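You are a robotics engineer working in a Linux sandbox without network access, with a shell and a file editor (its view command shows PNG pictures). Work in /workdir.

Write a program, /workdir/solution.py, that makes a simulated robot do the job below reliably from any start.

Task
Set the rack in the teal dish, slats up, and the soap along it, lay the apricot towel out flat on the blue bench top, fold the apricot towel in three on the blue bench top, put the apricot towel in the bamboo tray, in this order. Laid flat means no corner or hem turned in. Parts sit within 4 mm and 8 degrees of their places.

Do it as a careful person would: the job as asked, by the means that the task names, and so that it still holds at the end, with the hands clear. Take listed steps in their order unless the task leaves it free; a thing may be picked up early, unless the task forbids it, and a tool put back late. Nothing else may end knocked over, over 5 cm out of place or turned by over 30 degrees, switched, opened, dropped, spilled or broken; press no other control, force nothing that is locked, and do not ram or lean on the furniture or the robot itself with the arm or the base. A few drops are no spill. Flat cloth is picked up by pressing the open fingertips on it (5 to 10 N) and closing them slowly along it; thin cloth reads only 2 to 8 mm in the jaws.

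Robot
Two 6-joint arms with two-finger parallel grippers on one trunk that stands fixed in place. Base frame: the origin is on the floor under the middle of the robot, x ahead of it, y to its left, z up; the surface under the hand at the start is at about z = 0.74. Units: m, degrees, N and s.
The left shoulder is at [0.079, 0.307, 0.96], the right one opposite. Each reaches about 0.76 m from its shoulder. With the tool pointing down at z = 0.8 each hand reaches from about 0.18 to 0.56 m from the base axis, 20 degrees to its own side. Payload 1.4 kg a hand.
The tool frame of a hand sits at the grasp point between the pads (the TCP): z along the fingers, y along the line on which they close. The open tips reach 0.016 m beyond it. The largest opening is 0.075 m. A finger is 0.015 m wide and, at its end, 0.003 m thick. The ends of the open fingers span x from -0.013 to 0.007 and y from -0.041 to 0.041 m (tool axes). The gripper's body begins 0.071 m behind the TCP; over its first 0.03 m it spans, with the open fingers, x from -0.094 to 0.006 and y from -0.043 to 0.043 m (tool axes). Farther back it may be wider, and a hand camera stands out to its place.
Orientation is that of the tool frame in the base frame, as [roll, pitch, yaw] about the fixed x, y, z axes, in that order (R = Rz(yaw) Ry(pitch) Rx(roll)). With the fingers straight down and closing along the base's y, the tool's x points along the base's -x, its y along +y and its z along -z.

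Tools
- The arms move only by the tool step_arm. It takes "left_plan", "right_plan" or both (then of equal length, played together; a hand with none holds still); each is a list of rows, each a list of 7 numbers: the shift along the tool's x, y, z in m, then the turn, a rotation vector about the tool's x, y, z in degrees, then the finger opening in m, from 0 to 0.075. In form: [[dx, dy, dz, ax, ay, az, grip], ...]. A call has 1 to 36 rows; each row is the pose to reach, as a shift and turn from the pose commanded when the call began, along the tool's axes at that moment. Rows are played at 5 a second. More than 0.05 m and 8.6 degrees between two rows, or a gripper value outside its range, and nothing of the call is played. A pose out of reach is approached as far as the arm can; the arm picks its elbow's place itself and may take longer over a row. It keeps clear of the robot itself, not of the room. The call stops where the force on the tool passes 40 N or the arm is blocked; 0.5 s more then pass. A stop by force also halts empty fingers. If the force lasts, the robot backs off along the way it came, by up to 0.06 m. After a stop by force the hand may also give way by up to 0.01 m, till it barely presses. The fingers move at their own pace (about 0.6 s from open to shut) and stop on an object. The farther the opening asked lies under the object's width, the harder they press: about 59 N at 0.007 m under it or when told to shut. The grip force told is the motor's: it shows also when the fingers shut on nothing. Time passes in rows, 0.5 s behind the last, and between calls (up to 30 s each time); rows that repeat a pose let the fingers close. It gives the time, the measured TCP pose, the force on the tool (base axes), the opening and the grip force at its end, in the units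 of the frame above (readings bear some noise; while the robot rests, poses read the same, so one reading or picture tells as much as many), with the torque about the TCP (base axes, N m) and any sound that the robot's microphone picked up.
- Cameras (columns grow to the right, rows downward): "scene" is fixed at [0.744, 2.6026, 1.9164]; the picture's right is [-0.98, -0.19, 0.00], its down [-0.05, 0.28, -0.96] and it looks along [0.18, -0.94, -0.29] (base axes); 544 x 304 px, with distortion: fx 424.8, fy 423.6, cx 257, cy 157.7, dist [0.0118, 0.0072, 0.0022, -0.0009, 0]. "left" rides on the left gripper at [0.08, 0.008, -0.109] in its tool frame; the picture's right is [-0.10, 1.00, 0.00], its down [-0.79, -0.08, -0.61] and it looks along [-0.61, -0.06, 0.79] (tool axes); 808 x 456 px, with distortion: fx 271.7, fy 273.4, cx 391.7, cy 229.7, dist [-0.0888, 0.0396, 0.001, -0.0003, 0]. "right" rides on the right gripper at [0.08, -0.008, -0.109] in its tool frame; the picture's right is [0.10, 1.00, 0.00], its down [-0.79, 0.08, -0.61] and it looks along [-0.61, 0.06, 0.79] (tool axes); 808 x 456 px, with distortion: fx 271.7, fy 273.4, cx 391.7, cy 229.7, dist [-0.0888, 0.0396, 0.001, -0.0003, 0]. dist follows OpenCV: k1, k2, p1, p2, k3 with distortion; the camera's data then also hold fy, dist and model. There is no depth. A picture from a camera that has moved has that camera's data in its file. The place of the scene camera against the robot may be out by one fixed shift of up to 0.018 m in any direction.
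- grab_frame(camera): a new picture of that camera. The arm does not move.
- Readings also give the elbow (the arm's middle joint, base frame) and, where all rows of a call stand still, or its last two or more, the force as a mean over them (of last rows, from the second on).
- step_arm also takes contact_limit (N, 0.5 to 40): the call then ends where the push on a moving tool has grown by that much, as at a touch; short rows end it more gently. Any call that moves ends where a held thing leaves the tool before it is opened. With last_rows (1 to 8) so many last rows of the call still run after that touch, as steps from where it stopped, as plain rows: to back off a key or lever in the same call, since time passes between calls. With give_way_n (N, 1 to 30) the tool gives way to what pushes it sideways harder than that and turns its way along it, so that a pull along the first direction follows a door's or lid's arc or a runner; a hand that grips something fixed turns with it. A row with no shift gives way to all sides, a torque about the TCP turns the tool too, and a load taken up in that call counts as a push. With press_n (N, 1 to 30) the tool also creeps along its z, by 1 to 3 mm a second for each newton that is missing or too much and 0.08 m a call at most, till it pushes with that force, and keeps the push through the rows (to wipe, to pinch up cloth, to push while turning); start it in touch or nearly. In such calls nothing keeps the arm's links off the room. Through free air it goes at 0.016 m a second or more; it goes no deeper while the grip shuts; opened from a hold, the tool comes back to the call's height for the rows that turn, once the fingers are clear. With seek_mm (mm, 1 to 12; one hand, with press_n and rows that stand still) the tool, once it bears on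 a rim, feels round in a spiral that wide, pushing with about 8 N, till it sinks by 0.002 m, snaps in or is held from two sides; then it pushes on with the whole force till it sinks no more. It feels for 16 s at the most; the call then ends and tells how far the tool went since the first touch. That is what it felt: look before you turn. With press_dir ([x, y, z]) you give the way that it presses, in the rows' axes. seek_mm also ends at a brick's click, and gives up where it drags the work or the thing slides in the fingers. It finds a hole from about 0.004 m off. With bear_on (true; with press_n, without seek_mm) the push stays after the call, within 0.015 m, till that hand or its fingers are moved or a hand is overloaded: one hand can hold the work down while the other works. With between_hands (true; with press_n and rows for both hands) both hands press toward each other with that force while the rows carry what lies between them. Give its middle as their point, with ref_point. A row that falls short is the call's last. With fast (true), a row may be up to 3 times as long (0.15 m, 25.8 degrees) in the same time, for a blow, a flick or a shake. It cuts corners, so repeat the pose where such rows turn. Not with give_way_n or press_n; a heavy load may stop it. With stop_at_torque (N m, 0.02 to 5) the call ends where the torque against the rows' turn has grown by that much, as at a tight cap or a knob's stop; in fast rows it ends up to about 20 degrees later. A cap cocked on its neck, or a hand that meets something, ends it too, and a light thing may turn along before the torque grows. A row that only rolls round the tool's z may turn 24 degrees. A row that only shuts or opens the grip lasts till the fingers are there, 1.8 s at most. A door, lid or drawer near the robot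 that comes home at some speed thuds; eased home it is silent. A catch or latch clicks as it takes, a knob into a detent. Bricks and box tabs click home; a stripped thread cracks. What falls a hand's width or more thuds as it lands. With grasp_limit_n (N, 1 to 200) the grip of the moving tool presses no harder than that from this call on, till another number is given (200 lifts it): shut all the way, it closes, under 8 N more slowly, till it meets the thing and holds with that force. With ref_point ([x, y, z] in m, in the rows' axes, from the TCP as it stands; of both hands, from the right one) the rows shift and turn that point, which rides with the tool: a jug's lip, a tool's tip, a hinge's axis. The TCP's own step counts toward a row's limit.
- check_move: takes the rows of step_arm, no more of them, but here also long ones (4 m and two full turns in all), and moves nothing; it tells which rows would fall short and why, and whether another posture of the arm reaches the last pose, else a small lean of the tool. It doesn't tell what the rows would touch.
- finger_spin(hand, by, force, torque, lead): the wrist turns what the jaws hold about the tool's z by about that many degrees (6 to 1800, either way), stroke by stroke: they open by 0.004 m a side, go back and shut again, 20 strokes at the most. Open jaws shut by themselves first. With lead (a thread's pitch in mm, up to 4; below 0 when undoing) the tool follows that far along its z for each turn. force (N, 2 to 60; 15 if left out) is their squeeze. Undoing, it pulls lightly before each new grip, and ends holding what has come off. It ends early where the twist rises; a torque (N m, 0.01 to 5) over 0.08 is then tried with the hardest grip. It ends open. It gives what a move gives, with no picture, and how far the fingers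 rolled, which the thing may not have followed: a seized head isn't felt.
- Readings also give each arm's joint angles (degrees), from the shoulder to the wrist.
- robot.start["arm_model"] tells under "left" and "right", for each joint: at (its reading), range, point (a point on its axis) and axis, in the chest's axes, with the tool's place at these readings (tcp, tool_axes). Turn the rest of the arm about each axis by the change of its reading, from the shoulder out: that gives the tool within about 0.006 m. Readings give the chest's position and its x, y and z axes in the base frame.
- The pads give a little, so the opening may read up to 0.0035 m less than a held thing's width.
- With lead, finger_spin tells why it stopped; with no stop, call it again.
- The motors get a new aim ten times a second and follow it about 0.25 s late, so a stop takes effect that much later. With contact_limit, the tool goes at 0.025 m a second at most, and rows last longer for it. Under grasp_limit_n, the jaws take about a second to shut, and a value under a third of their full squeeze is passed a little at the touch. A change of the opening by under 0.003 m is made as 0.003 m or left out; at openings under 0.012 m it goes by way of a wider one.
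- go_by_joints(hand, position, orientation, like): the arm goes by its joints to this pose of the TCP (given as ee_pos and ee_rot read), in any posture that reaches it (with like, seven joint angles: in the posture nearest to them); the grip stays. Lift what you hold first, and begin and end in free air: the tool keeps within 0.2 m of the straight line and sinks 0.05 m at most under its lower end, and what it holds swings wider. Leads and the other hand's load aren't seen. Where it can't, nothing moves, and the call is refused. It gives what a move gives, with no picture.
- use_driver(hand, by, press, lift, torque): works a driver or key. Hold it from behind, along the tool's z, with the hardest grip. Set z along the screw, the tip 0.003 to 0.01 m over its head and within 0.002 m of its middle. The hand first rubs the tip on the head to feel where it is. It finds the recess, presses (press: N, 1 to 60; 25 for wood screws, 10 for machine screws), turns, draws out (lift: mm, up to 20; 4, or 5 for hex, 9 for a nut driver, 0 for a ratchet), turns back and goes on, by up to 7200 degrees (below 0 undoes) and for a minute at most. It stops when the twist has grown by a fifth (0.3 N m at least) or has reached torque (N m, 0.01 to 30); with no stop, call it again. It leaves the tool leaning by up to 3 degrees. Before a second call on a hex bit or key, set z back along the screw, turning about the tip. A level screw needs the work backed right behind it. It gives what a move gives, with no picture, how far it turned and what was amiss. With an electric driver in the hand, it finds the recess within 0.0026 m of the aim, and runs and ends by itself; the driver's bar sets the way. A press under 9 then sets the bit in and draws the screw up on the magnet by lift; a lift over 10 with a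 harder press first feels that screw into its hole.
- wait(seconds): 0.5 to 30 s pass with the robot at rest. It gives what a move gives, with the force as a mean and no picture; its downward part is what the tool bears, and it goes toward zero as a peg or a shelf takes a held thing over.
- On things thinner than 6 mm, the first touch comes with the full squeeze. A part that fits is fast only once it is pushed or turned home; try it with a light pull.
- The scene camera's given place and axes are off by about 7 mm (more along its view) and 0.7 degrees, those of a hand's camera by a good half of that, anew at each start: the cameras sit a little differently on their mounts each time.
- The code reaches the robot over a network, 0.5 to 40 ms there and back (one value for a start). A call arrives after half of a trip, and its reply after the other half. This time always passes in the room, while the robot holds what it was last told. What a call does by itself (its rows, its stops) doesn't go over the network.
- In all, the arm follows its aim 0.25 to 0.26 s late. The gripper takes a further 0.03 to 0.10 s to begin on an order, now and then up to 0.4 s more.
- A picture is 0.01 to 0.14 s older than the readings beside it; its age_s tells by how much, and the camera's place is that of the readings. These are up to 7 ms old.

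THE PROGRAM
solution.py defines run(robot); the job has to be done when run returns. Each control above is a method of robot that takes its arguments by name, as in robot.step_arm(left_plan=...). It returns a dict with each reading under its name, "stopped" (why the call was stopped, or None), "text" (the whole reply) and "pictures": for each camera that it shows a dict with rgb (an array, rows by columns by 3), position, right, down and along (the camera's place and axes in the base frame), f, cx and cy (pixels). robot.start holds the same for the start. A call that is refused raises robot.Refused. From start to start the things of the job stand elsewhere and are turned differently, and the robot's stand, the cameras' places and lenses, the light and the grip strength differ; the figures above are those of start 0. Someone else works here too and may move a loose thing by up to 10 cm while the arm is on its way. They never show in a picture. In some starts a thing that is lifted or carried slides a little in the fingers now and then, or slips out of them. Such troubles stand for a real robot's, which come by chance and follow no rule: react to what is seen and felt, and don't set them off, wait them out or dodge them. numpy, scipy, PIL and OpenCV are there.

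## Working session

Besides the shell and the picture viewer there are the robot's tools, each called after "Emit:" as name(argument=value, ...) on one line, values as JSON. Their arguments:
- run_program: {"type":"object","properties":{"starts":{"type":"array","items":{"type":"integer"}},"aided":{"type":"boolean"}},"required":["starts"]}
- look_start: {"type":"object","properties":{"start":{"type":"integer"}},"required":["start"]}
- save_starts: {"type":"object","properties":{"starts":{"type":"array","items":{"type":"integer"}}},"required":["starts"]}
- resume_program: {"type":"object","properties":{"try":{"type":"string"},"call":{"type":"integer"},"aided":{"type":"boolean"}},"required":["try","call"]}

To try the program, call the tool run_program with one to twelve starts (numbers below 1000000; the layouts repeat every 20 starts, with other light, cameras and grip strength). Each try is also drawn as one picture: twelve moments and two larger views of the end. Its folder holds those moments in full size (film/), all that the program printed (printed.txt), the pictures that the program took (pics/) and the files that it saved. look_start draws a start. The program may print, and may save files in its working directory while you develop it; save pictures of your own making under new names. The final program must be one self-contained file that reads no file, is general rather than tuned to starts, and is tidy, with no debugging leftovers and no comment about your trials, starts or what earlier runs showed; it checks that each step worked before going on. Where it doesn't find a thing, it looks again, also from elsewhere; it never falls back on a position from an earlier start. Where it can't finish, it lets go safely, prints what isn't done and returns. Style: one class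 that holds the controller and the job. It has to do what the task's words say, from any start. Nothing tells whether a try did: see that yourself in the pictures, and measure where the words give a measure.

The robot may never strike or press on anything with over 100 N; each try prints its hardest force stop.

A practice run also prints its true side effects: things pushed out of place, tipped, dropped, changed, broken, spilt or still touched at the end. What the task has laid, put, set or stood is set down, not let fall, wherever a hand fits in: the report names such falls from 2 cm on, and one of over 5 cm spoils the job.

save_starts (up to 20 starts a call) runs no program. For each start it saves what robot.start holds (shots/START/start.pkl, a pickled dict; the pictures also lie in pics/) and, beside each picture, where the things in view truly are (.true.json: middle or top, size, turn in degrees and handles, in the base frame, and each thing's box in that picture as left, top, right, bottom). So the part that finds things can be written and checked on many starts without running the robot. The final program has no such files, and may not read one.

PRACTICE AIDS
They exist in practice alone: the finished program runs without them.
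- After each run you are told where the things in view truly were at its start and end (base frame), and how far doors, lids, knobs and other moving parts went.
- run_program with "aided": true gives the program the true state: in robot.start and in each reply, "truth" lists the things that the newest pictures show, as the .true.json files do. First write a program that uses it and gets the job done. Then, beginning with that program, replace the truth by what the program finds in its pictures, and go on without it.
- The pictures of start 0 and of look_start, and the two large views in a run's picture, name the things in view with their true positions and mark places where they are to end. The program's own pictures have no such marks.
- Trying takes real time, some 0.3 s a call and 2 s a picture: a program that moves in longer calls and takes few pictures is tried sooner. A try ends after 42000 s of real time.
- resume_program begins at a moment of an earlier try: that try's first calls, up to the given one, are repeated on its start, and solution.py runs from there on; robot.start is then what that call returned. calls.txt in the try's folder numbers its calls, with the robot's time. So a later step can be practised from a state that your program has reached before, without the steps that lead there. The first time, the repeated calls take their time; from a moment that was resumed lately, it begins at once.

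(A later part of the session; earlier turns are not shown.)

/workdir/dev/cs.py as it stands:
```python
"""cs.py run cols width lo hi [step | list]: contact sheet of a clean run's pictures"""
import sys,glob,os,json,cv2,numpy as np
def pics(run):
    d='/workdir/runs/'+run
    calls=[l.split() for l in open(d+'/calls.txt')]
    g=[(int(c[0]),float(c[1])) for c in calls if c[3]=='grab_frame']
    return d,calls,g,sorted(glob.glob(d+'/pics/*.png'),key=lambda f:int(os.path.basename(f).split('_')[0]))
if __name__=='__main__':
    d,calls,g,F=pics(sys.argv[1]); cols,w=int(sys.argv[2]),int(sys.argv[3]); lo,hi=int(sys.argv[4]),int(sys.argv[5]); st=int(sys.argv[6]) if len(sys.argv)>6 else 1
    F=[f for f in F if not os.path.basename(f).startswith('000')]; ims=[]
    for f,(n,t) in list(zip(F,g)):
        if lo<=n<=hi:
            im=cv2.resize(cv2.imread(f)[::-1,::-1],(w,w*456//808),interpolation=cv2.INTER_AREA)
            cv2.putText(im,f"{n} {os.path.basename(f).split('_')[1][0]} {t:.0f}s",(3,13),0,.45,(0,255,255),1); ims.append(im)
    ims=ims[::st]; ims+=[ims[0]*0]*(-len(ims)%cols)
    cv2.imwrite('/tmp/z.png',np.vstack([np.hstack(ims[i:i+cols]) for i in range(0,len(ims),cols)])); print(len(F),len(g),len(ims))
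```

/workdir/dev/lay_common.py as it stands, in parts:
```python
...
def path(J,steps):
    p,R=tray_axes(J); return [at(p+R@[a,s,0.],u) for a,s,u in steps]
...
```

View /tmp/z.png

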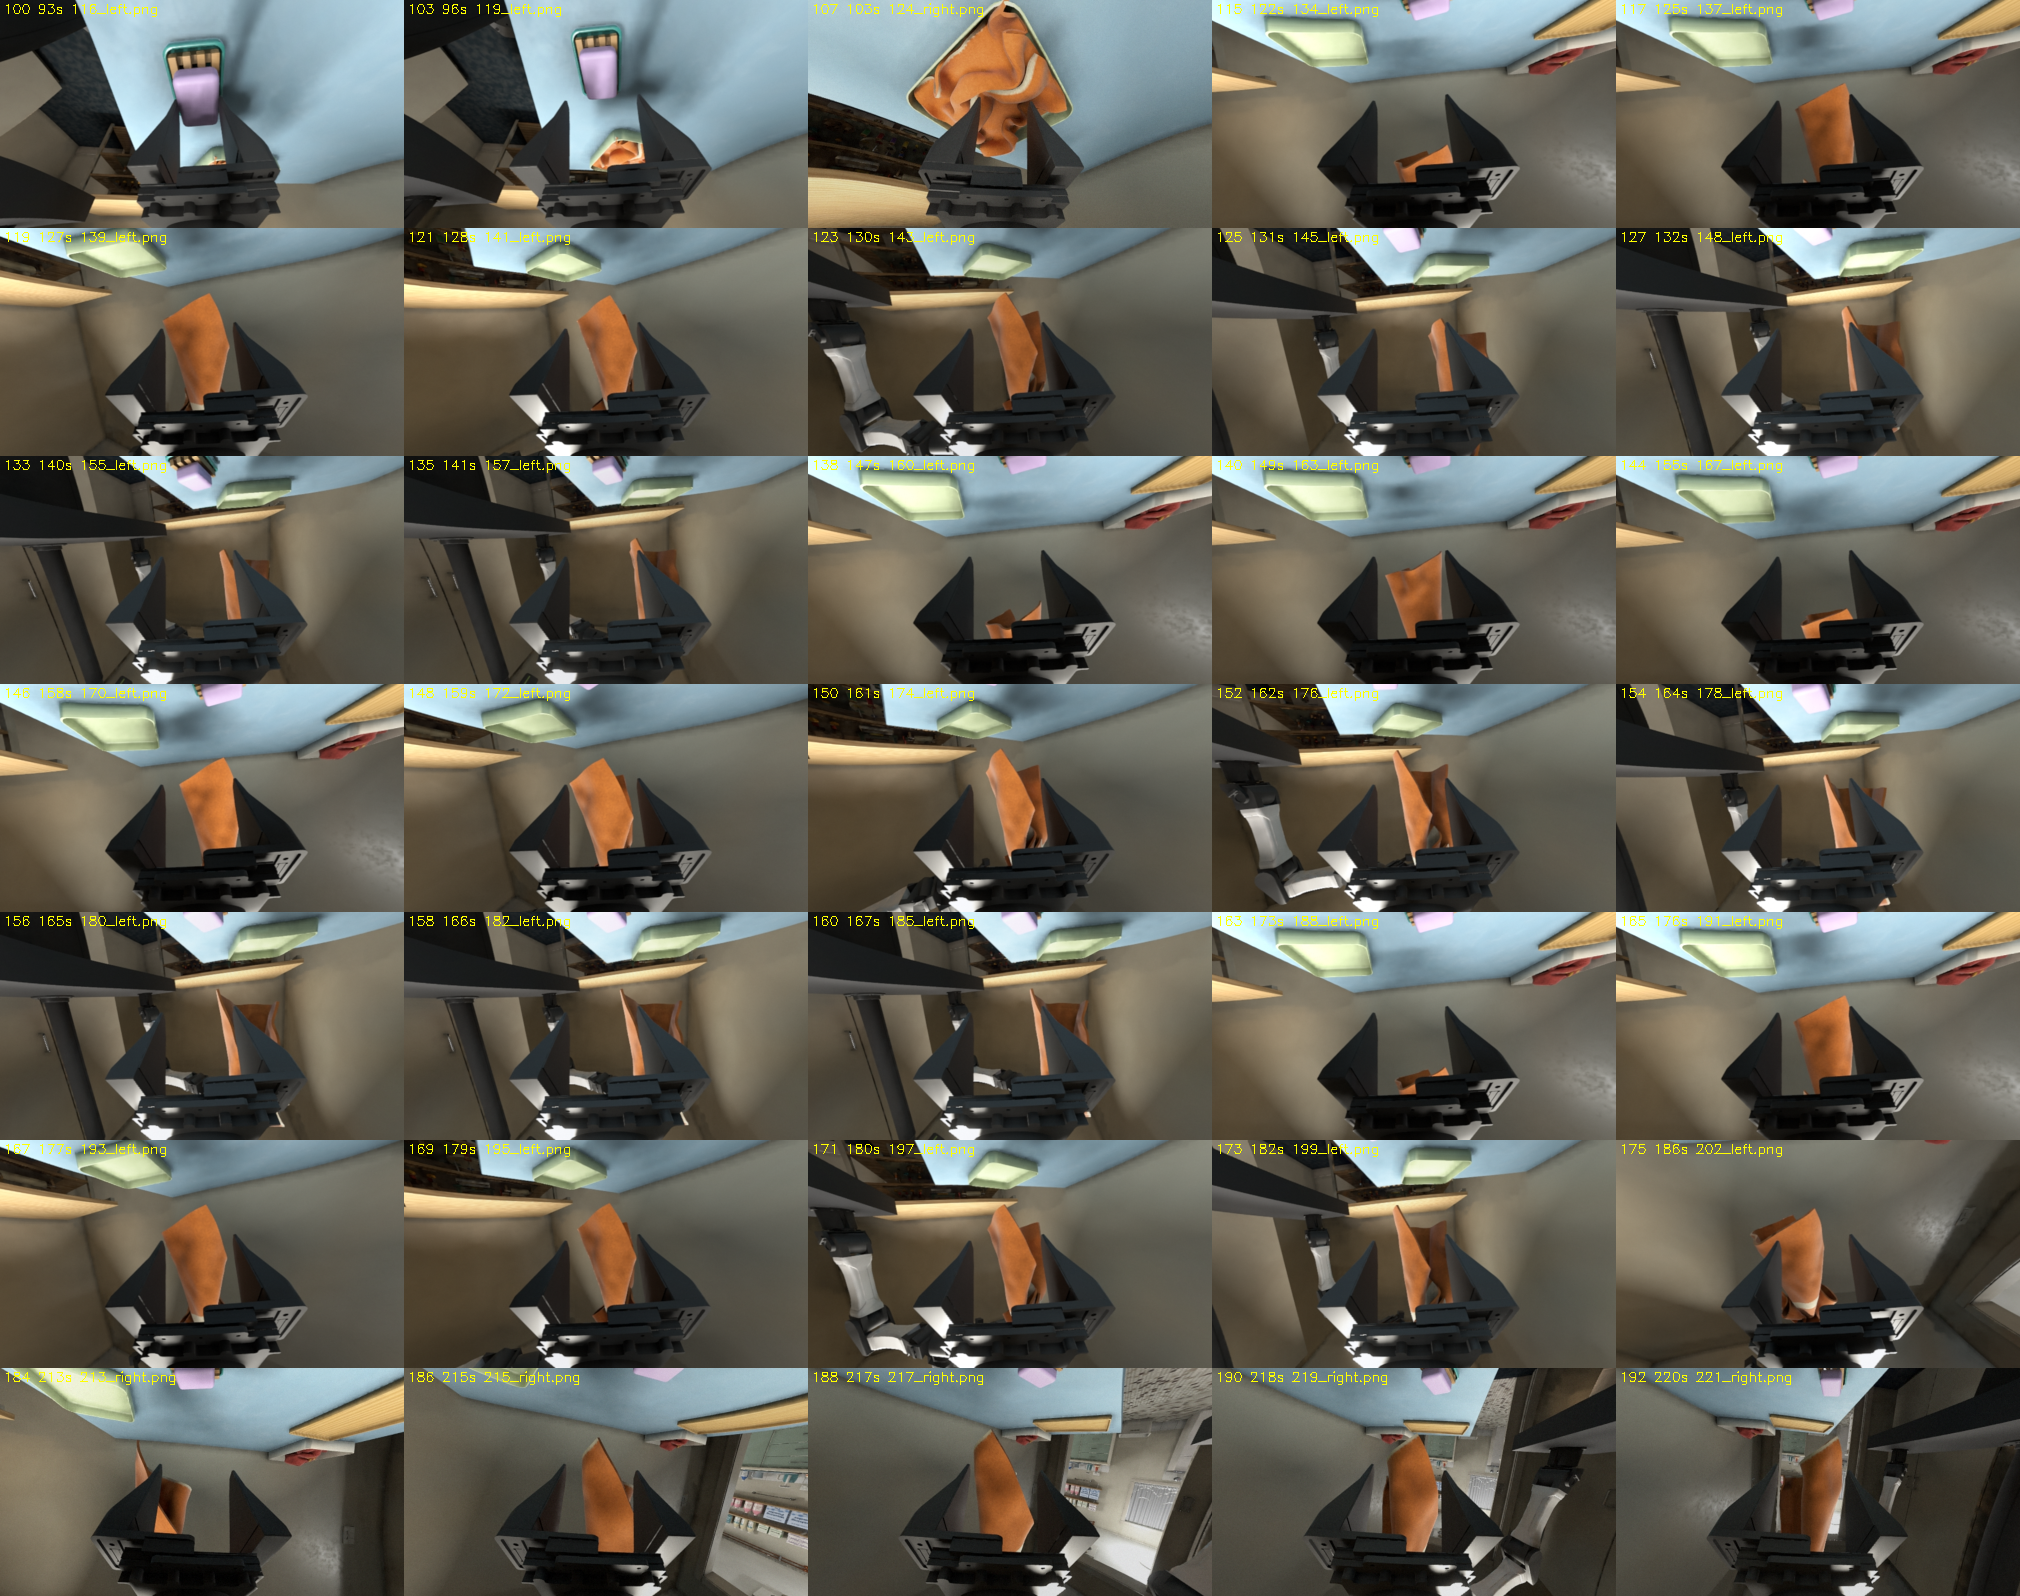

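View /tmp/zf.png

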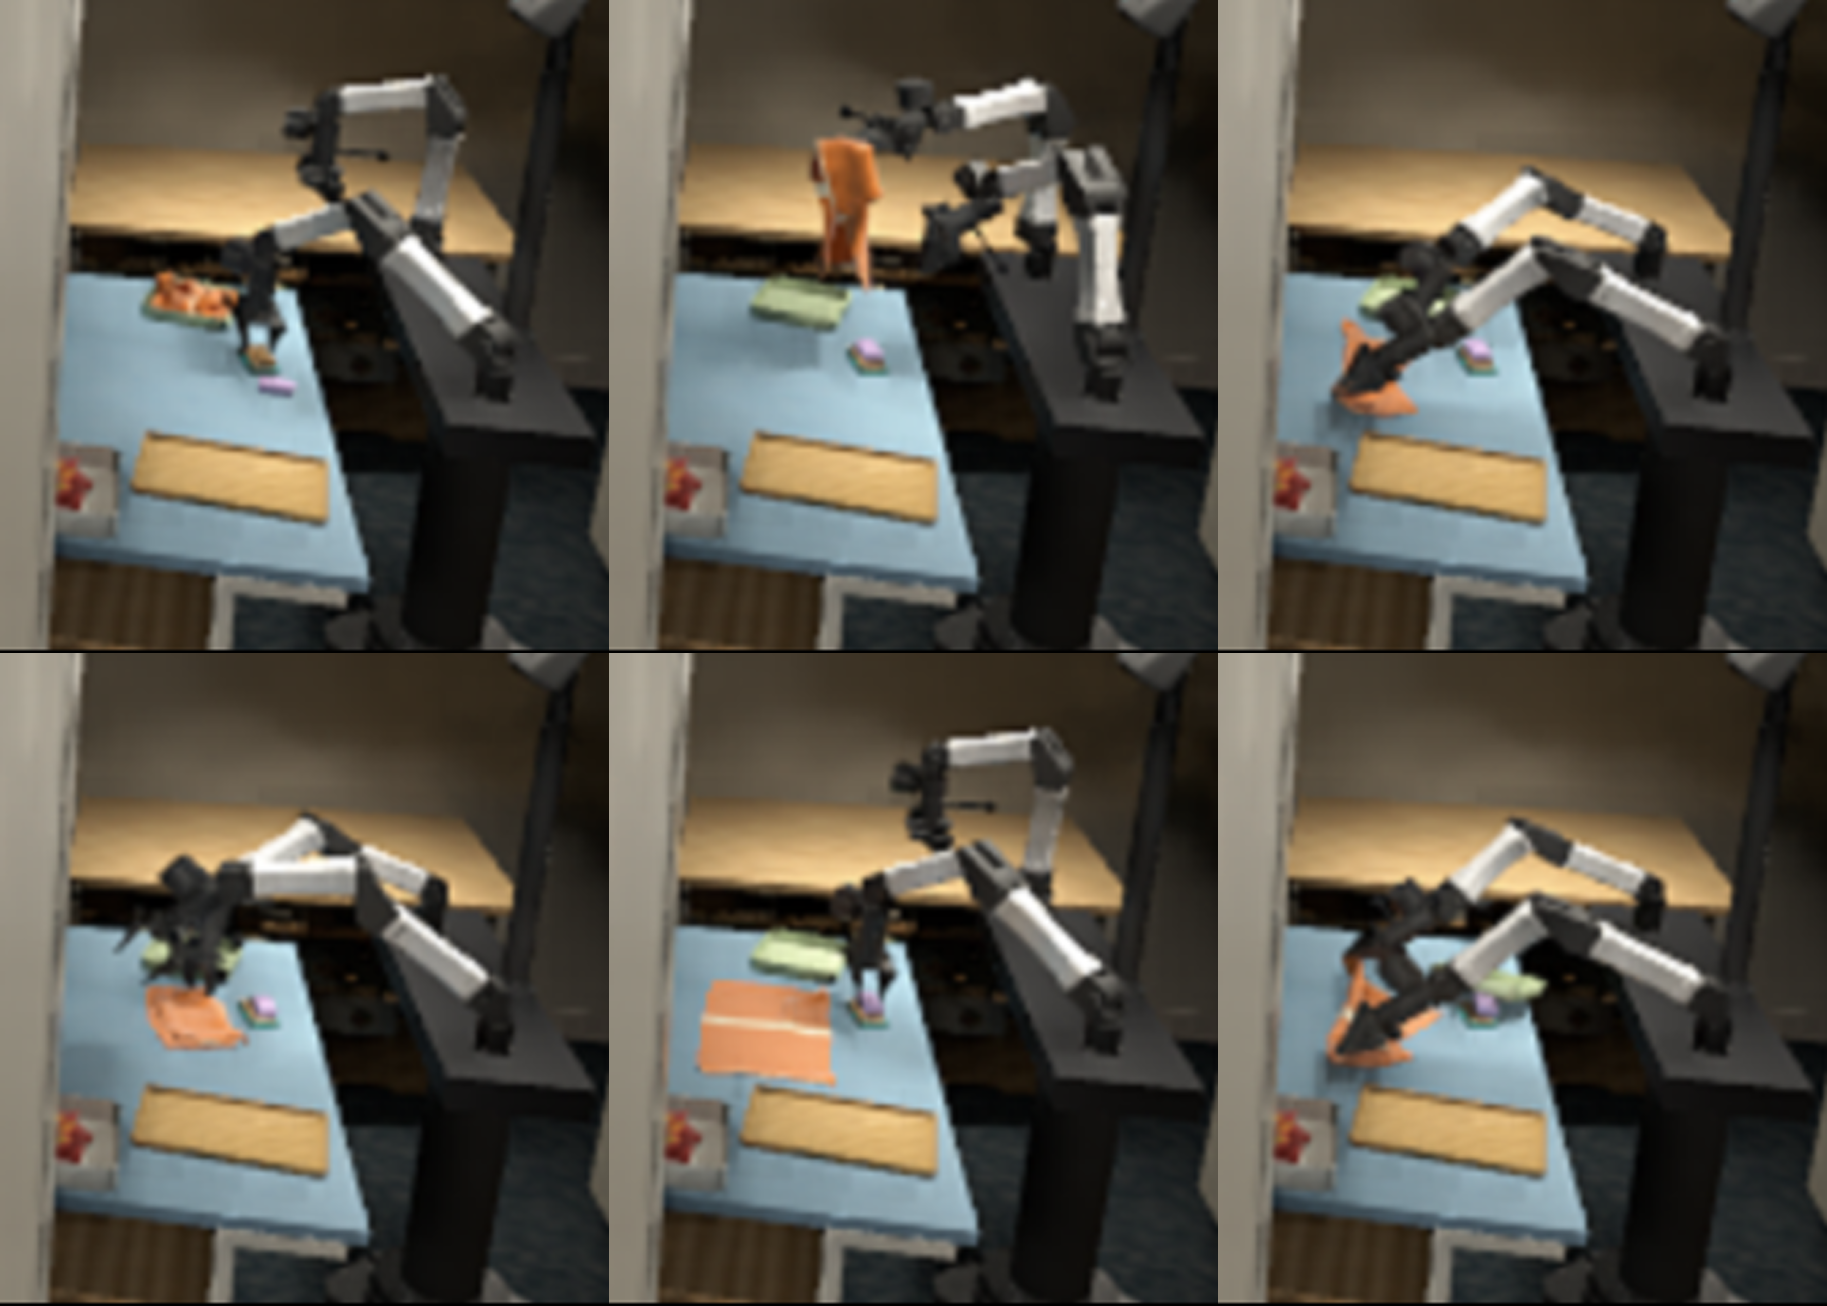

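```bash
cd /workdir/dev; export PYTHONPATH=$PYTHONPATH:.:/tmp; cat > /tmp/q1.py <<'E'
from relook import *
from cs import pics
import os
run='065_start705'
d,calls,g,F=pics(run); ims=[]
for (n,t),f in zip(g,F[3:]):
    if 775<=t<=1060:
        im=cv2.resize(cv2.imread(f),(404,228)); cv2.putText(im,f'{n} {t:.0f}s {os.path.basename(f)}',(3,13),0,.45,(0,255,255),1); ims.append(im)
print(len(ims)); ims=ims[:35]
ims+=[ims[0]*0]*(-len(ims)%5); cv2.imwrite('/tmp/z.png',np.vstack([np.hstack(ims[i:i+5]) for i in range(0,len(ims),5)]))
E
python3 /tmp/q1.py; sed -n 1800,2017p ../solution.py
```

```text
45
        """Pinch up both corners of one end of the flat towel; gives the hand that has the far one, or None."""
        pulls = {hand: self.pull_for(towel, hand) for hand in HANDS}
        hand = min((hand for hand in HANDS if pulls[hand] is not None), key=pulls.get, default=None)
        if hand is None:
            return None
        puller, hem = OTHER[hand], heading(towel.ahead)
        near, far = self.end_corners(towel, hand)[0], self.end_corners(towel, hand, pulls[hand])[1]
        self.move(hand, *self.air_pose(hand, at(far[0] - 0.13 * towel.ahead + 0.14 * SIDE[hand] * towel.across, 0.19), 18), OPEN)
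        if not self.take_corner(puller, [near], near[0], 0.01, hem):
            return None
        start, error = self.tip(puller), np.zeros(3)
        for pull in max(0.0, pulls[hand] - 0.02) + np.arange(0.0, 0.05, 0.015):
            self.pull_corner(puller, start - pull * towel.ahead)
            place, inward, leg = self.end_corners(towel, hand, pull + 0.015)[1]
            far = place + error, inward, leg
            seen = self.same_corner(self.corners_in(self.chart([self.look(hand)])), far, 0.05)
            far = seen or far
            error = far[0] - place
            if self.corner_pose(hand, (far[0] + 0.004 * towel.ahead, *far[1:]), hem):
                break
        if self.has_cloth(puller) and self.take_corner(hand, [far], far[0], 0.01, hem):
            return hand
        self.let_go([puller])
        return None

    def lead_end(self, hand, half, legs):
        """Lead the end that the hands hold, one hand by its far corner, along legs (points, skew, speed); tells whether both hold on."""
        for middles, skew, speed in legs:
            attitudes = {h: self.edge_attitude(h, middles[-1] + half * SIDE[h] * rot(2, skew)[:, 1], skew) for h in HANDS}
            if abs(skew) > 60:
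                attitudes[OTHER[hand]] = 50, 10 * SIDE[hand], 0  # keeps the wrist that reaches across from the other arm
            if not self.lead_edge(middles, attitudes, speed, half, skew):
                return False
        return True

    def fold(self, towel):
        """Lift the flat towel by one end and lower it to and fro, so that it lies in three layers; gives its measures, or None.

        The second and the third layer are steered over where the first one is seen to have landed.
        """
        hand = self.take_end(towel)
        if hand is None:
            return None
        side, half = SIDE[hand], min(self.apart() / 2 + 0.004, TOWEL[1] / 2 - 0.02)
        start, skew = (self.tip("left") + self.tip("right")) / 2, -15.0 * side
        stack = self.free_spot((TOWEL[0] / 3 + 0.02, TOWEL[1] + 0.02), skew, (0.56, -0.02 * side))
        ahead, aside = rot(2, skew)[:, 0], side * rot(2, skew)[:, 1]
        peeled, over = at(start + [0.02, -0.1 * side, 0.0], 0.28), stack + 0.017 * aside  # the free end hangs toward the near corner
        if not self.lead_end(hand, half, (
                ([at(start, 0.07), at(start + [0.015, -0.025 * side, 0.0], 0.11)], -84 * side, 0.11),
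                ([peeled], -65 * side, 0.13),
                ([at((peeled + stack) / 2, 0.43)], -45 * side, 0.13),
                ([at(over + 0.02 * ahead, 0.48)], skew, 0.11),
                ([at(over + 0.06 * ahead, 0.455)], skew, 0.08),
                ([at(over + 0.06 * ahead, 0.435), at((over + stack) / 2 - 0.078 * ahead, 0.315)], skew, 0.09))):
            return None
        chart, expected = self.chart([self.look(OTHER[hand])]), stack + 0.015 * ahead + TOWEL[1] / 2 * aside
        edges = [self.edge_near(chart, expected + shift * aside, aside) for shift in (0.0, -0.04)]
        stack = stack + next((edge for edge in edges if edge is not None), expected) - expected
        if not self.lead_end(hand, half, (([at(stack + 0.067 * ahead, 0.165)], skew, 0.09),
                                          ([at(stack - 0.05 * ahead, 0.045), at(stack - 0.062 * ahead, 0.028)], skew, 0.09))):
            return None
        self.let_go(HANDS, 0.035)
        towel = self.inspect(stack, TOWEL[0] / 3, 0.012)
        return towel if self.is_folded(towel) else None

    def is_folded(self, towel, margin=0.035, fill=0.93, share=0.4):
        """Whether the towel's outline is a neat rectangle of its width by a third of its length; the later, the less strictly."""
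        if towel is None:
            return False
        short, long = sorted((towel.span, towel.depth))
        late = self.reading["time_s"] / PATIENCE
        margin, fill, most = margin + 0.02 * late ** 2, fill - 0.12 * late ** 3, (share + 0.08 * late ** 2) * np.prod(TOWEL)
        return abs(short - TOWEL[0] / 3) < 0.04 and abs(long - TOWEL[1]) < margin and fill * short * long < towel.area < most

    # ------------------------------------------------------------------ into the tray

    def carry_stack(self, points, yaw, speed=0.1):
        """Lead the left hand with the folded towel along points; tells whether it holds on."""
        roll = np.clip(yaw - heading(points[-1] - SHOULDER["left"]), -104, 104)
        self.sweep({"left": points}, {"left": (0, roll, 0)}, speed)
        return self.has_cloth("left")

    def take_stack(self, towel, inset):
        """Pinch the folded towel that far from its left end and lift it there; gives the hand's yaw if all layers came along.

        The hand leans, so that the outer finger stands on the bench and sweeps up the lowest layer too.
        """
        hand, end = "left", towel.middle + towel.across * towel.span / 2
        pose = self.pinch_pose(hand, end - inset * towel.across, heading(towel.across))
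        self.make_room(OTHER[hand])
        end = pose and self.edge_near(self.hover(hand, pose[0] + [0, 0, 0.02], pose[1]), end, towel.across)
        pose = None if end is None else self.pinch_pose(hand, end - inset * towel.across, heading(towel.across))
        if pose is None:
            return None
        axes = turn(-11 * towel.ahead) @ pose[1]
        place = end - inset * towel.across - axes @ TIP
        if self.pinch(hand, place, axes, 0.07, 9, 0.03, -0.02 * towel.across) and self.width(hand) > 0.006:
            start, yaw = self.tip(hand), wrap(heading(pose[1][:, 1]) - 90)
            self.carry_stack([at(start, 0.05), at(start - 0.08 * towel.across, 0.135)], yaw)
            chart = self.chart([self.look(hand)])
            spots = [end - i * towel.across + j * towel.ahead for i in (0.025, 0.035, 0.045) for j in np.arange(0.0, 0.06, 0.01)]
            if self.cells(chart, chart.cloth, spots).mean() < 0.4 and self.has_cloth(hand):
                return yaw
            self.carry_stack([at(start, 0.04), at(start, 0.02)], yaw)
        self.let_go([hand], 0.04)
        return None

    def put_in_tray(self, towel):
        """Carry the folded towel by one end and lay it in the tray; tells whether it came there."""
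        hand = "left"
        self.views_of({hand: self.thing("tray")[0]}, 0.17, 0.22, 5)
        for inset in (0.03, 0.026, 0.03, 0.026):
            yaw = self.take_stack(towel, inset)
            if yaw is not None:
                break
            towel = self.inspect(towel.middle, TOWEL[0] / 3, 0.012)
            if not self.is_folded(towel, 0.04, 0.91):
                return False
        else:
            return False
        held = self.carry_stack([at(self.tip(hand) - 0.02 * towel.across, 0.33)], yaw) and self.lay_in_tray(towel, yaw)
        self.let_go([hand], 0.04)
        return held

    def lay_in_tray(self, towel, yaw):
        """Lower the hanging stack into the tray, and once more if its free end lands aside; tells whether the hand holds on.

        The free end touches down at the far rim while the hand comes back, so that its corners trail and aren't turned in.
        """
        place, axes = self.thing("tray")
        axes = rot(2, wrap(heading(axes[:, 0]), 180))
        turned = yaw + heading(axes[:, 0]) + 90 - heading(towel.ahead)
        steps = np.array([(0.185, 0.32), (0.185, 0.275), (0.13, 0.24), (0.06, 0.19), (-0.015, 0.13), (-0.07, 0.07), (-0.088, 0.04),
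                          (-0.088, 0.022)])
        asides, back = np.array([0.007, 0.018]), []
        for _ in range(3):
            lower = [at(place + axes @ [ahead, np.interp(ahead, (-0.07, 0.075), asides), 0.0], up) for ahead, up in steps]
            legs = (back + lower[:1], 0.1), (lower[1:-2], 0.08), (lower[-2:], 0.08)
            if not all(self.carry_stack(points, turned, speed) for points, speed in legs):
                return False
            expected = place + axes @ [0.065, towel.depth / 2 + 0.007, 0.0]
            edge = self.edge_near(self.chart([self.look("left")], 0.016), expected, axes[:, 1], on_bench=False)
            stray = 0.0 if edge is None else (edge - expected) @ axes[:, 1]
            if abs(stray) < 0.026:
                break
            asides, back = asides + np.sign(stray) * np.array([0.005, -0.025]), lower[:1:-1]
        return True

    def pleated(self, view, towel):
        """Whether a pleat or a hem runs along the middle of the stack in the tray, as a thin dark or light line."""
        half = towel.span / 2 - 0.045
        along, aside = np.meshgrid(np.arange(-0.1, 0.1, CELL), np.arange(-0.05, 0.051, CELL), indexing="ij")
        points = at(towel.middle, 0.018) + along[..., None] * towel.ahead + aside[..., None] * towel.across
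        pixels = self.project(view, points.reshape(-1, 3)).reshape(*along.shape, 2)
        shade = np.log(self.sample(view.relative[..., 1], pixels))
        line = np.abs(cv2.GaussianBlur(shade, (0, 0), 3, sigmaY=2) - cv2.GaussianBlur(shade, (0, 0), 0.6, sigmaY=2)) > 0.04
        hidden = self.sample(view.mask["gripper"].astype(np.float32), pixels).any(1)
        return ((line & (np.abs(aside) < half)).any(1) & ~hidden).mean() > 0.5

    def in_tray(self):
        """Whether the towel lies folded inside the tray."""
        place = self.thing("tray")[0]
        views = [view for back, aside in ((0.2, -0.04), (0.19, 0.05), (0.06, 0.0))
                 for view in self.views_of({"left": place + [0, aside, 0]}, back, 0.23, 0)]
        towel = self.measure(self.chart(views, 0.018))
        return (self.is_folded(towel, 0.042, 0.92, 0.39) and all(self.distance("tray", at(p, 0.0)) < 0.006 for p in towel.chart.outlines[0])
                and not (self.pleated(views[-1], towel) and self.reading["time_s"] < 0.6 * PATIENCE))

    # ------------------------------------------------------------------ the job

    def towel_job(self):
        """Lay the towel out, fold it and put it in the tray; from the start again if it comes apart."""
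        if "tray" not in self.found:
            self.find("tray", "left")
        doubts = 0
        while True:
            self.steps_done = 2
            towel = self.spread_out()
            self.steps_done = 3
            self.check_parts()
            towel = self.fold(towel)
            self.steps_done += bool(towel)
            if towel and self.put_in_tray(towel):
                if self.in_tray():
                    self.steps_done = 5
                    return
                doubts += 1
                if doubts > 3 or self.reading["time_s"] > 0.8 * PATIENCE:
                    raise RuntimeError("the towel would not lie neatly in the tray")

    def let_go_safely(self):
        """Set down whatever the hands hold."""
        if all(self.hold.values()):
            self.hand_over("left")
        for hand in HANDS:
            if self.hold[hand]:
                self.set_down(hand)
            elif self.grip[hand] == 0.0:
                self.lower_part(hand)
                self.set_grip([hand], OPEN, 3)

    def run(self):
        try:
            self.survey()
            for name in ("rack", "soap"):
                self.seat(name, self.thing(name) if name in self.found else None)
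                self.steps_done += 1
            self.towel_job()
            self.check_parts()
        except (RuntimeError, self.robot.Refused) as trouble:
            print(f"Stopped: {trouble}. Not done: {', '.join(STEPS[self.steps_done:] or STEPS[1:2])}.")
            self.let_go_safely()
        self.park(HANDS)


def run(robot):
    BenchJob(robot).run()
```

View /tmp/z.png

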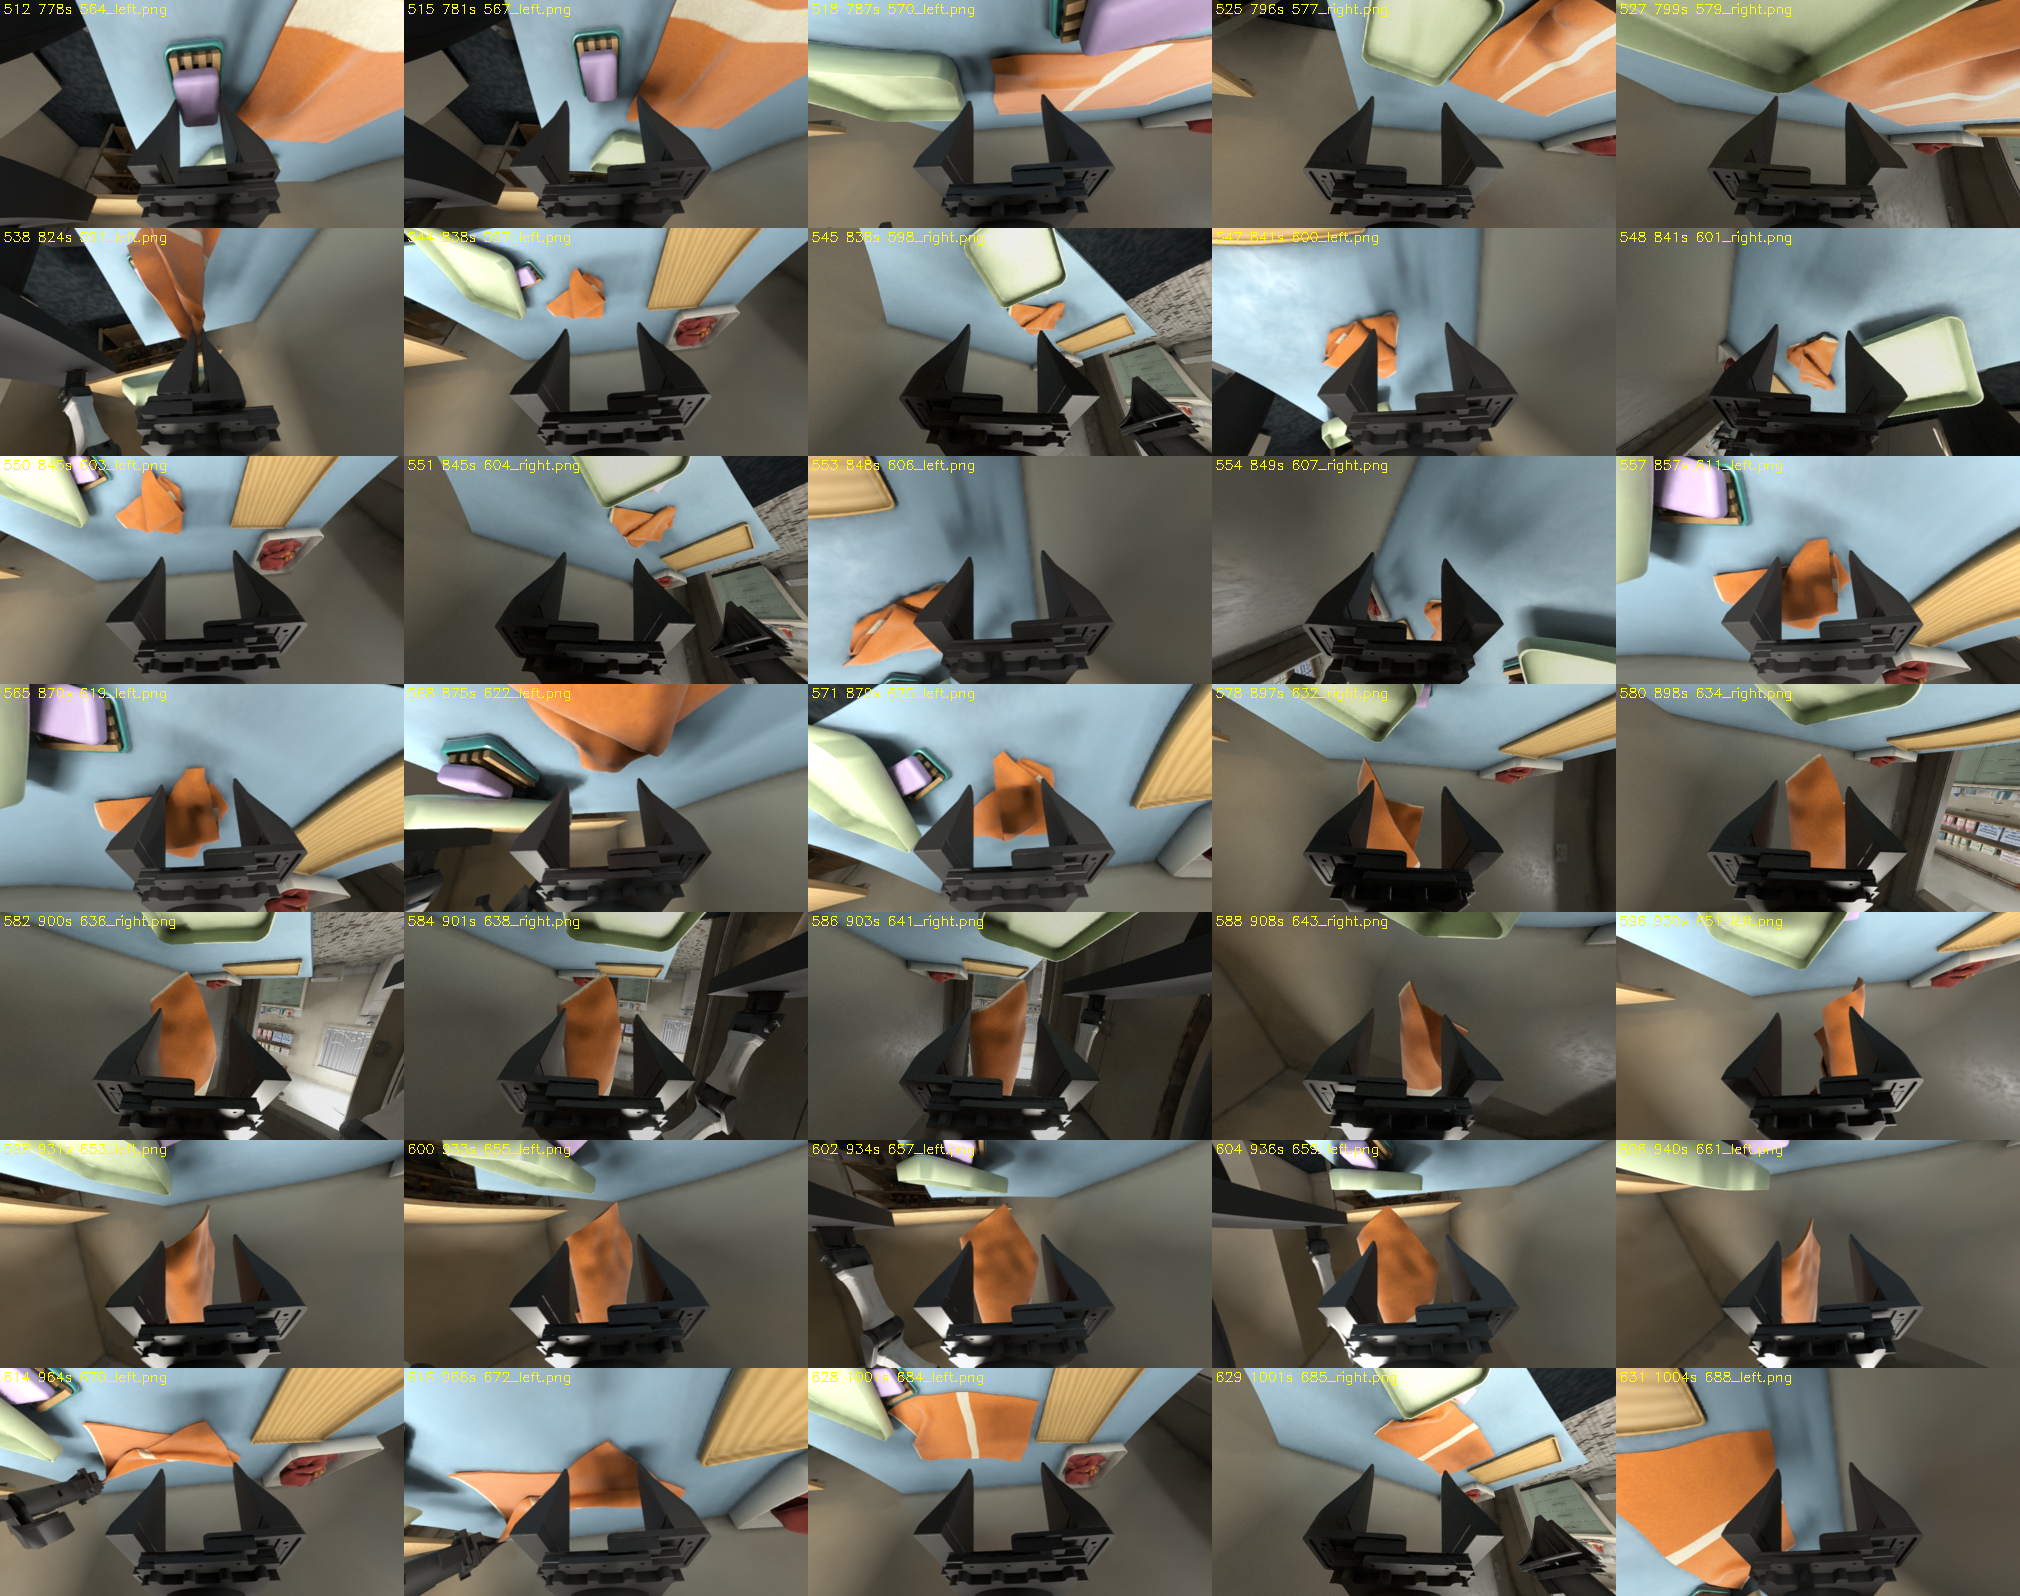

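```bash
cd /workdir; grep -n "def corner_pose" solution.py; sed -n '/def corner_pose/,/def find_towel/p' solution.py | head -120; sed -n '/def free_spot/,/^    def [a-eg-z]/p' solution.py; sed -n 516,542p runs/065_start705/calls.txt; ls -l --time-style=full-iso runs/065_start705/pics | awk '{print $7,$9}' | grep png | sed -n '1p;200p;400p;600p;$p'
```

```text
1545:    def corner_pose(self, hand, corner, hem=None, deeper=0.0):
    def corner_pose(self, hand, corner, hem=None, deeper=0.0):
        """The TCP pose for pinching a corner that lies on the bench: across its diagonal, or across the hem with that heading."""
        place, inward, _ = corner
        if hem is None:
            return self.pinch_pose(hand, place + (0.034 + deeper) * rot(2, inward)[:, 0], inward + 90 + 12 * SIDE[hand])
        sense = np.sign(wrap(hem - inward, 180))
        tip = place + (0.017 + deeper) * rot(2, inward - 45 * sense)[:, 0] + 0.02 * rot(2, inward + 45 * sense)[:, 0]
        return self.pinch_pose(hand, tip, inward - 22 * sense)

    def hover(self, hand, place, axes):
        """Go over a TCP pose at the bench, with the fingers out of the camera's way, and look: the chart."""
        above = place + [0, 0, 0.055] - 0.025 * unit(axes[:, 0] * [-1, -1, 0])
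        self.rise([hand], 0.08)
        self.follow({hand: [(above + [0, 0, 0.04], axes, OPEN), (above, axes, OPEN)]}, hold=1)
        return self.chart([self.look(hand)])

    def corners_near(self, hand, point):
        """The corners that lie flat around a point and point toward the robot."""
        corners = self.corners_in(self.chart(self.views_of({hand: point})))
        return [corner for corner in corners if abs(corner[1]) < 100]

    def take_corner(self, hand, corners, near, within, hem=None):
        """Pinch up the plainest of the corners that lie within some distance of a point; tells whether the hand has it."""
        corners = [c for c in corners if np.linalg.norm(c[0] - near) < within and self.corner_pose(hand, c, hem)]
        corner = min(corners, key=lambda c: np.linalg.norm(c[0] - near) - 2 * c[2], default=None)
        for attempt in range(4 if corner else 0):
            again = self.same_corner(self.corners_in(self.hover(hand, *self.corner_pose(hand, corner, hem)), 0.2), corner, 0.035)
            if again and self.corner_pose(hand, again, hem):
                corner = again
            elif attempt or hem is None:
                return False
            pose = self.corner_pose(hand, corner, hem, 0.0035 * attempt)
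            if pose and self.pinch(hand, *pose, 0.05 if hem is None else 0.046) and self.width(hand) < 0.007:
                self.hold[hand], self.clamp[hand] = "flat", rot(2, -corner[1]) @ pose[1]
                return True
            self.let_go([hand])
        return False

    def take_near_corner(self, hand, towel):
        """Pinch up the towel's near corner on a hand's side, if it lies flat."""
        near = towel.corners[-1, SIDE[hand]]
        return self.take_corner(hand, self.corners_near(hand, near), near, 0.07)

    def draw_nearer(self, hand, point):
        """Rake cloth that lies too far out for a pinch toward the robot, with shut fingertips."""
        back = unit((SHOULDER[hand] - point) * [1, 1, 0])
        self.rise([hand], 0.12)
        self.follow({hand: [(*self.air_pose(hand, at(point, height), 0, SIDEWAYS[hand]), 0.0) for height in (0.12, 0.04)]})
        axes = self.pose(hand)[1]
        rows = [[float(v) for v in (*(axes.T @ back * length), 0, 0, 0, 0)] for length in np.r_[[0.0] * 12, np.arange(1, 9) * 0.011]]
        self.step(**{hand + "_plan": rows}, press_n=5, press_dir=[float(v) for v in -axes[2]])
        self.move(hand, self.pose(hand)[0] + [0, 0, 0.1], opening=OPEN)

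    def take_anywhere(self, towel):
        """Pinch the towel up wherever a hand gets at it."""
        depth = cv2.distanceTransform(towel.chart.cloth, cv2.DIST_L2, 3) * CELL
        cells = np.argwhere(depth[::5, ::5] > min(0.022, 0.7 * depth.max())) * 5
        points = np.c_[towel.chart.origin + cells * CELL, np.full(len(cells), TOP)]
        outline = towel.chart.outlines[0].astype(np.float32)
        points = [p for p in points if cv2.pointPolygonTest(outline, (p[0], p[1]), False) > 0 and self.distance("dish", p) > 0.045
                  and min(abs(self.distance(name, p)) for name in ("tray", "basket")) > 0.035]
        options = sorted(((np.linalg.norm((p - SHOULDER[hand])[:2]), hand, p) for p in points for hand in HANDS), key=lambda o: o[0])
        if not options:
            raise RuntimeError("the towel lies where no hand gets at it")
        poses = [(hand, self.pinch_pose(hand, point)) for _, hand, point in options[:72:6]]
        poses = [(hand, pose) for hand, pose in poses if pose]
        if not poses:
            self.draw_nearer(*options[0][1:])
        for hand, pose in poses[::3]:
            self.make_room(OTHER[hand])
            self.hover(hand, pose[0] + [0, 0, 0.03], pose[1])
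            if self.pinch(hand, *pose, 0.055, pile=0.035):
                self.hold[hand] = "anywhere"
                return
            self.let_go([hand])

    def take_hold(self, towel, relaid):
        """Pinch up both near corners of a towel that lies nearly flat, else one corner, else any part of it.

        relaid: how often it was just laid by its near corners. If that doesn't help, one of them is only a crease.
        """
        share = towel.area / np.prod(TOWEL)
        if share > 0.8 and abs(towel.span - TOWEL[0]) < 0.04 and relaid < (3 if share > 0.9 else 1):
            for hand in HANDS:
                self.take_near_corner(hand, towel)
        corners = [c for c in self.corners_in(towel.chart) if abs(c[1]) < 100]
        for corner in sorted(corners, key=lambda c: c[0][0] - 3 * c[2])[:2]:
            hand = "left" if corner[0][1] > 0 else "right"
            if not any(self.hold.values()):
                self.make_room(OTHER[hand])
                self.take_corner(hand, [corner], corner[0], 0.01)
        if not any(self.hold.values()):
            self.take_anywhere(towel)

    def edge_attitude(self, hand, tip, skew=0.0):
        """How a hand at a point is turned so as not to twist its corner, while the edge between the hands is that far askew."""
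        if self.hold[hand] == "hanging":
            return 50, SIDEWAYS[hand], 0
        axes = rot(2, skew - 45 * SIDE[hand]) @ self.clamp[hand]
        tilt, roll, lean = self.attitude(hand, tip - axes @ TIP, axes)
        return max(tilt, 0.0), np.clip(roll, -86, 86), 0.6 * lean

    def swing_out(self, site, far, half, attitudes):
        """Land the hanging towel's free edge that far beyond the site with a short swing, so that it points outward."""
        sides = {hand: np.array([0.0, half * SIDE[hand], 0.0]) for hand in HANDS}
        attitudes = {hand: self.attitude(hand, *self.air_pose(hand, at(site + [far, 0, 0] + sides[hand], 0.23), *attitudes[hand]))
                     for hand in HANDS}
        steps = (0.15, 0.3), (0.075, 0.285), (0.0, 0.27), (0.0, 0.235), (0.015, 0.205), (0.04, 0.19), (0.07, 0.18), (0.09, 0.175)
        middles = [at(site + [far - back, 0, 0], up) for back, up in steps]
        if self.lead_edge(middles[:1], attitudes, 0.13, half):
            self.play_rows({hand: [(*self.air_pose(hand, middle + sides[hand], *attitudes[hand]), 0.0) for middle in middles[1:]]
                            for hand in HANDS}, yielding=True, fast=True)

    def lay_down(self):
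        """Let the towel hang by both corners of a long edge, lay it down and let go.

        By corners that were pinched up flat, it is drawn toward the robot and comes to lie flat;
        its free edge grazes the bench first, or is swung out where there is no room to trail it, so that it doesn't curl under.
        Else it is drawn away, so that its free corners lie flat within reach.
        """
    def free_spot(self, size, yaw, wish):
        """The middle of a rectangle on the bench, as little beyond and beside a wished place as the things around allow."""
        grid = np.array([[x, y, 0.0] for x in np.linspace(-0.5, 0.5, 10) for y in np.linspace(-0.5, 0.5, 16)]) * [*size, 0]
        shifts = np.array([[x, y, 0.0] for x in np.arange(0.0, 0.2, 0.005) for y in np.arange(-0.16, 0.165, 0.01)])
        points = at(wish, 0.0) + shifts[:, None] + grid @ rot(2, yaw).T
        gaps = {name: self.distance(name, points).min(1) for name in STANDING}
        lack = sum(weight * np.maximum(0.0, margin - gaps[name]) for name, margin, weight in
                   (("dish", 0.027, 12), ("tray", 0.018, 12), ("basket", 0.018, 12), ("basket", 0.045, 0.9)))
        return at(wish, 0.0) + shifts[(lack + shifts[:, 0] + 0.5 * np.abs(shifts[:, 1])).argmin()]

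    def site(self):
516 783.4 s step_arm
517 786.8 s step_arm
518 786.8 s grab_frame
519 788.5 s step_arm
520 790.6 s step_arm
521 792.3 s step_arm
522 793.5 s step_arm
523 794.7 s step_arm
524 796.4 s step_arm
525 796.4 s grab_frame
526 798.7 s step_arm
527 798.7 s grab_frame
528 800.3 s step_arm
529 802.5 s step_arm
530 804.2 s step_arm
531 805.3 s step_arm
532 807.9 s step_arm
533 810.8 s step_arm
534 813.5 s step_arm
535 816.7 s step_arm
536 819.8 s step_arm
537 823.8 s step_arm
538 823.8 s grab_frame
539 827.6 s step_arm
540 831.3 s step_arm
541 832.6 s step_arm
542 834.9 s step_arm
00:00:00.000000000 000_left.png
00:00:00.000000000 1534_right.png
00:00:00.000000000 603_left.png
00:00:00.000000000 993_right.png
```

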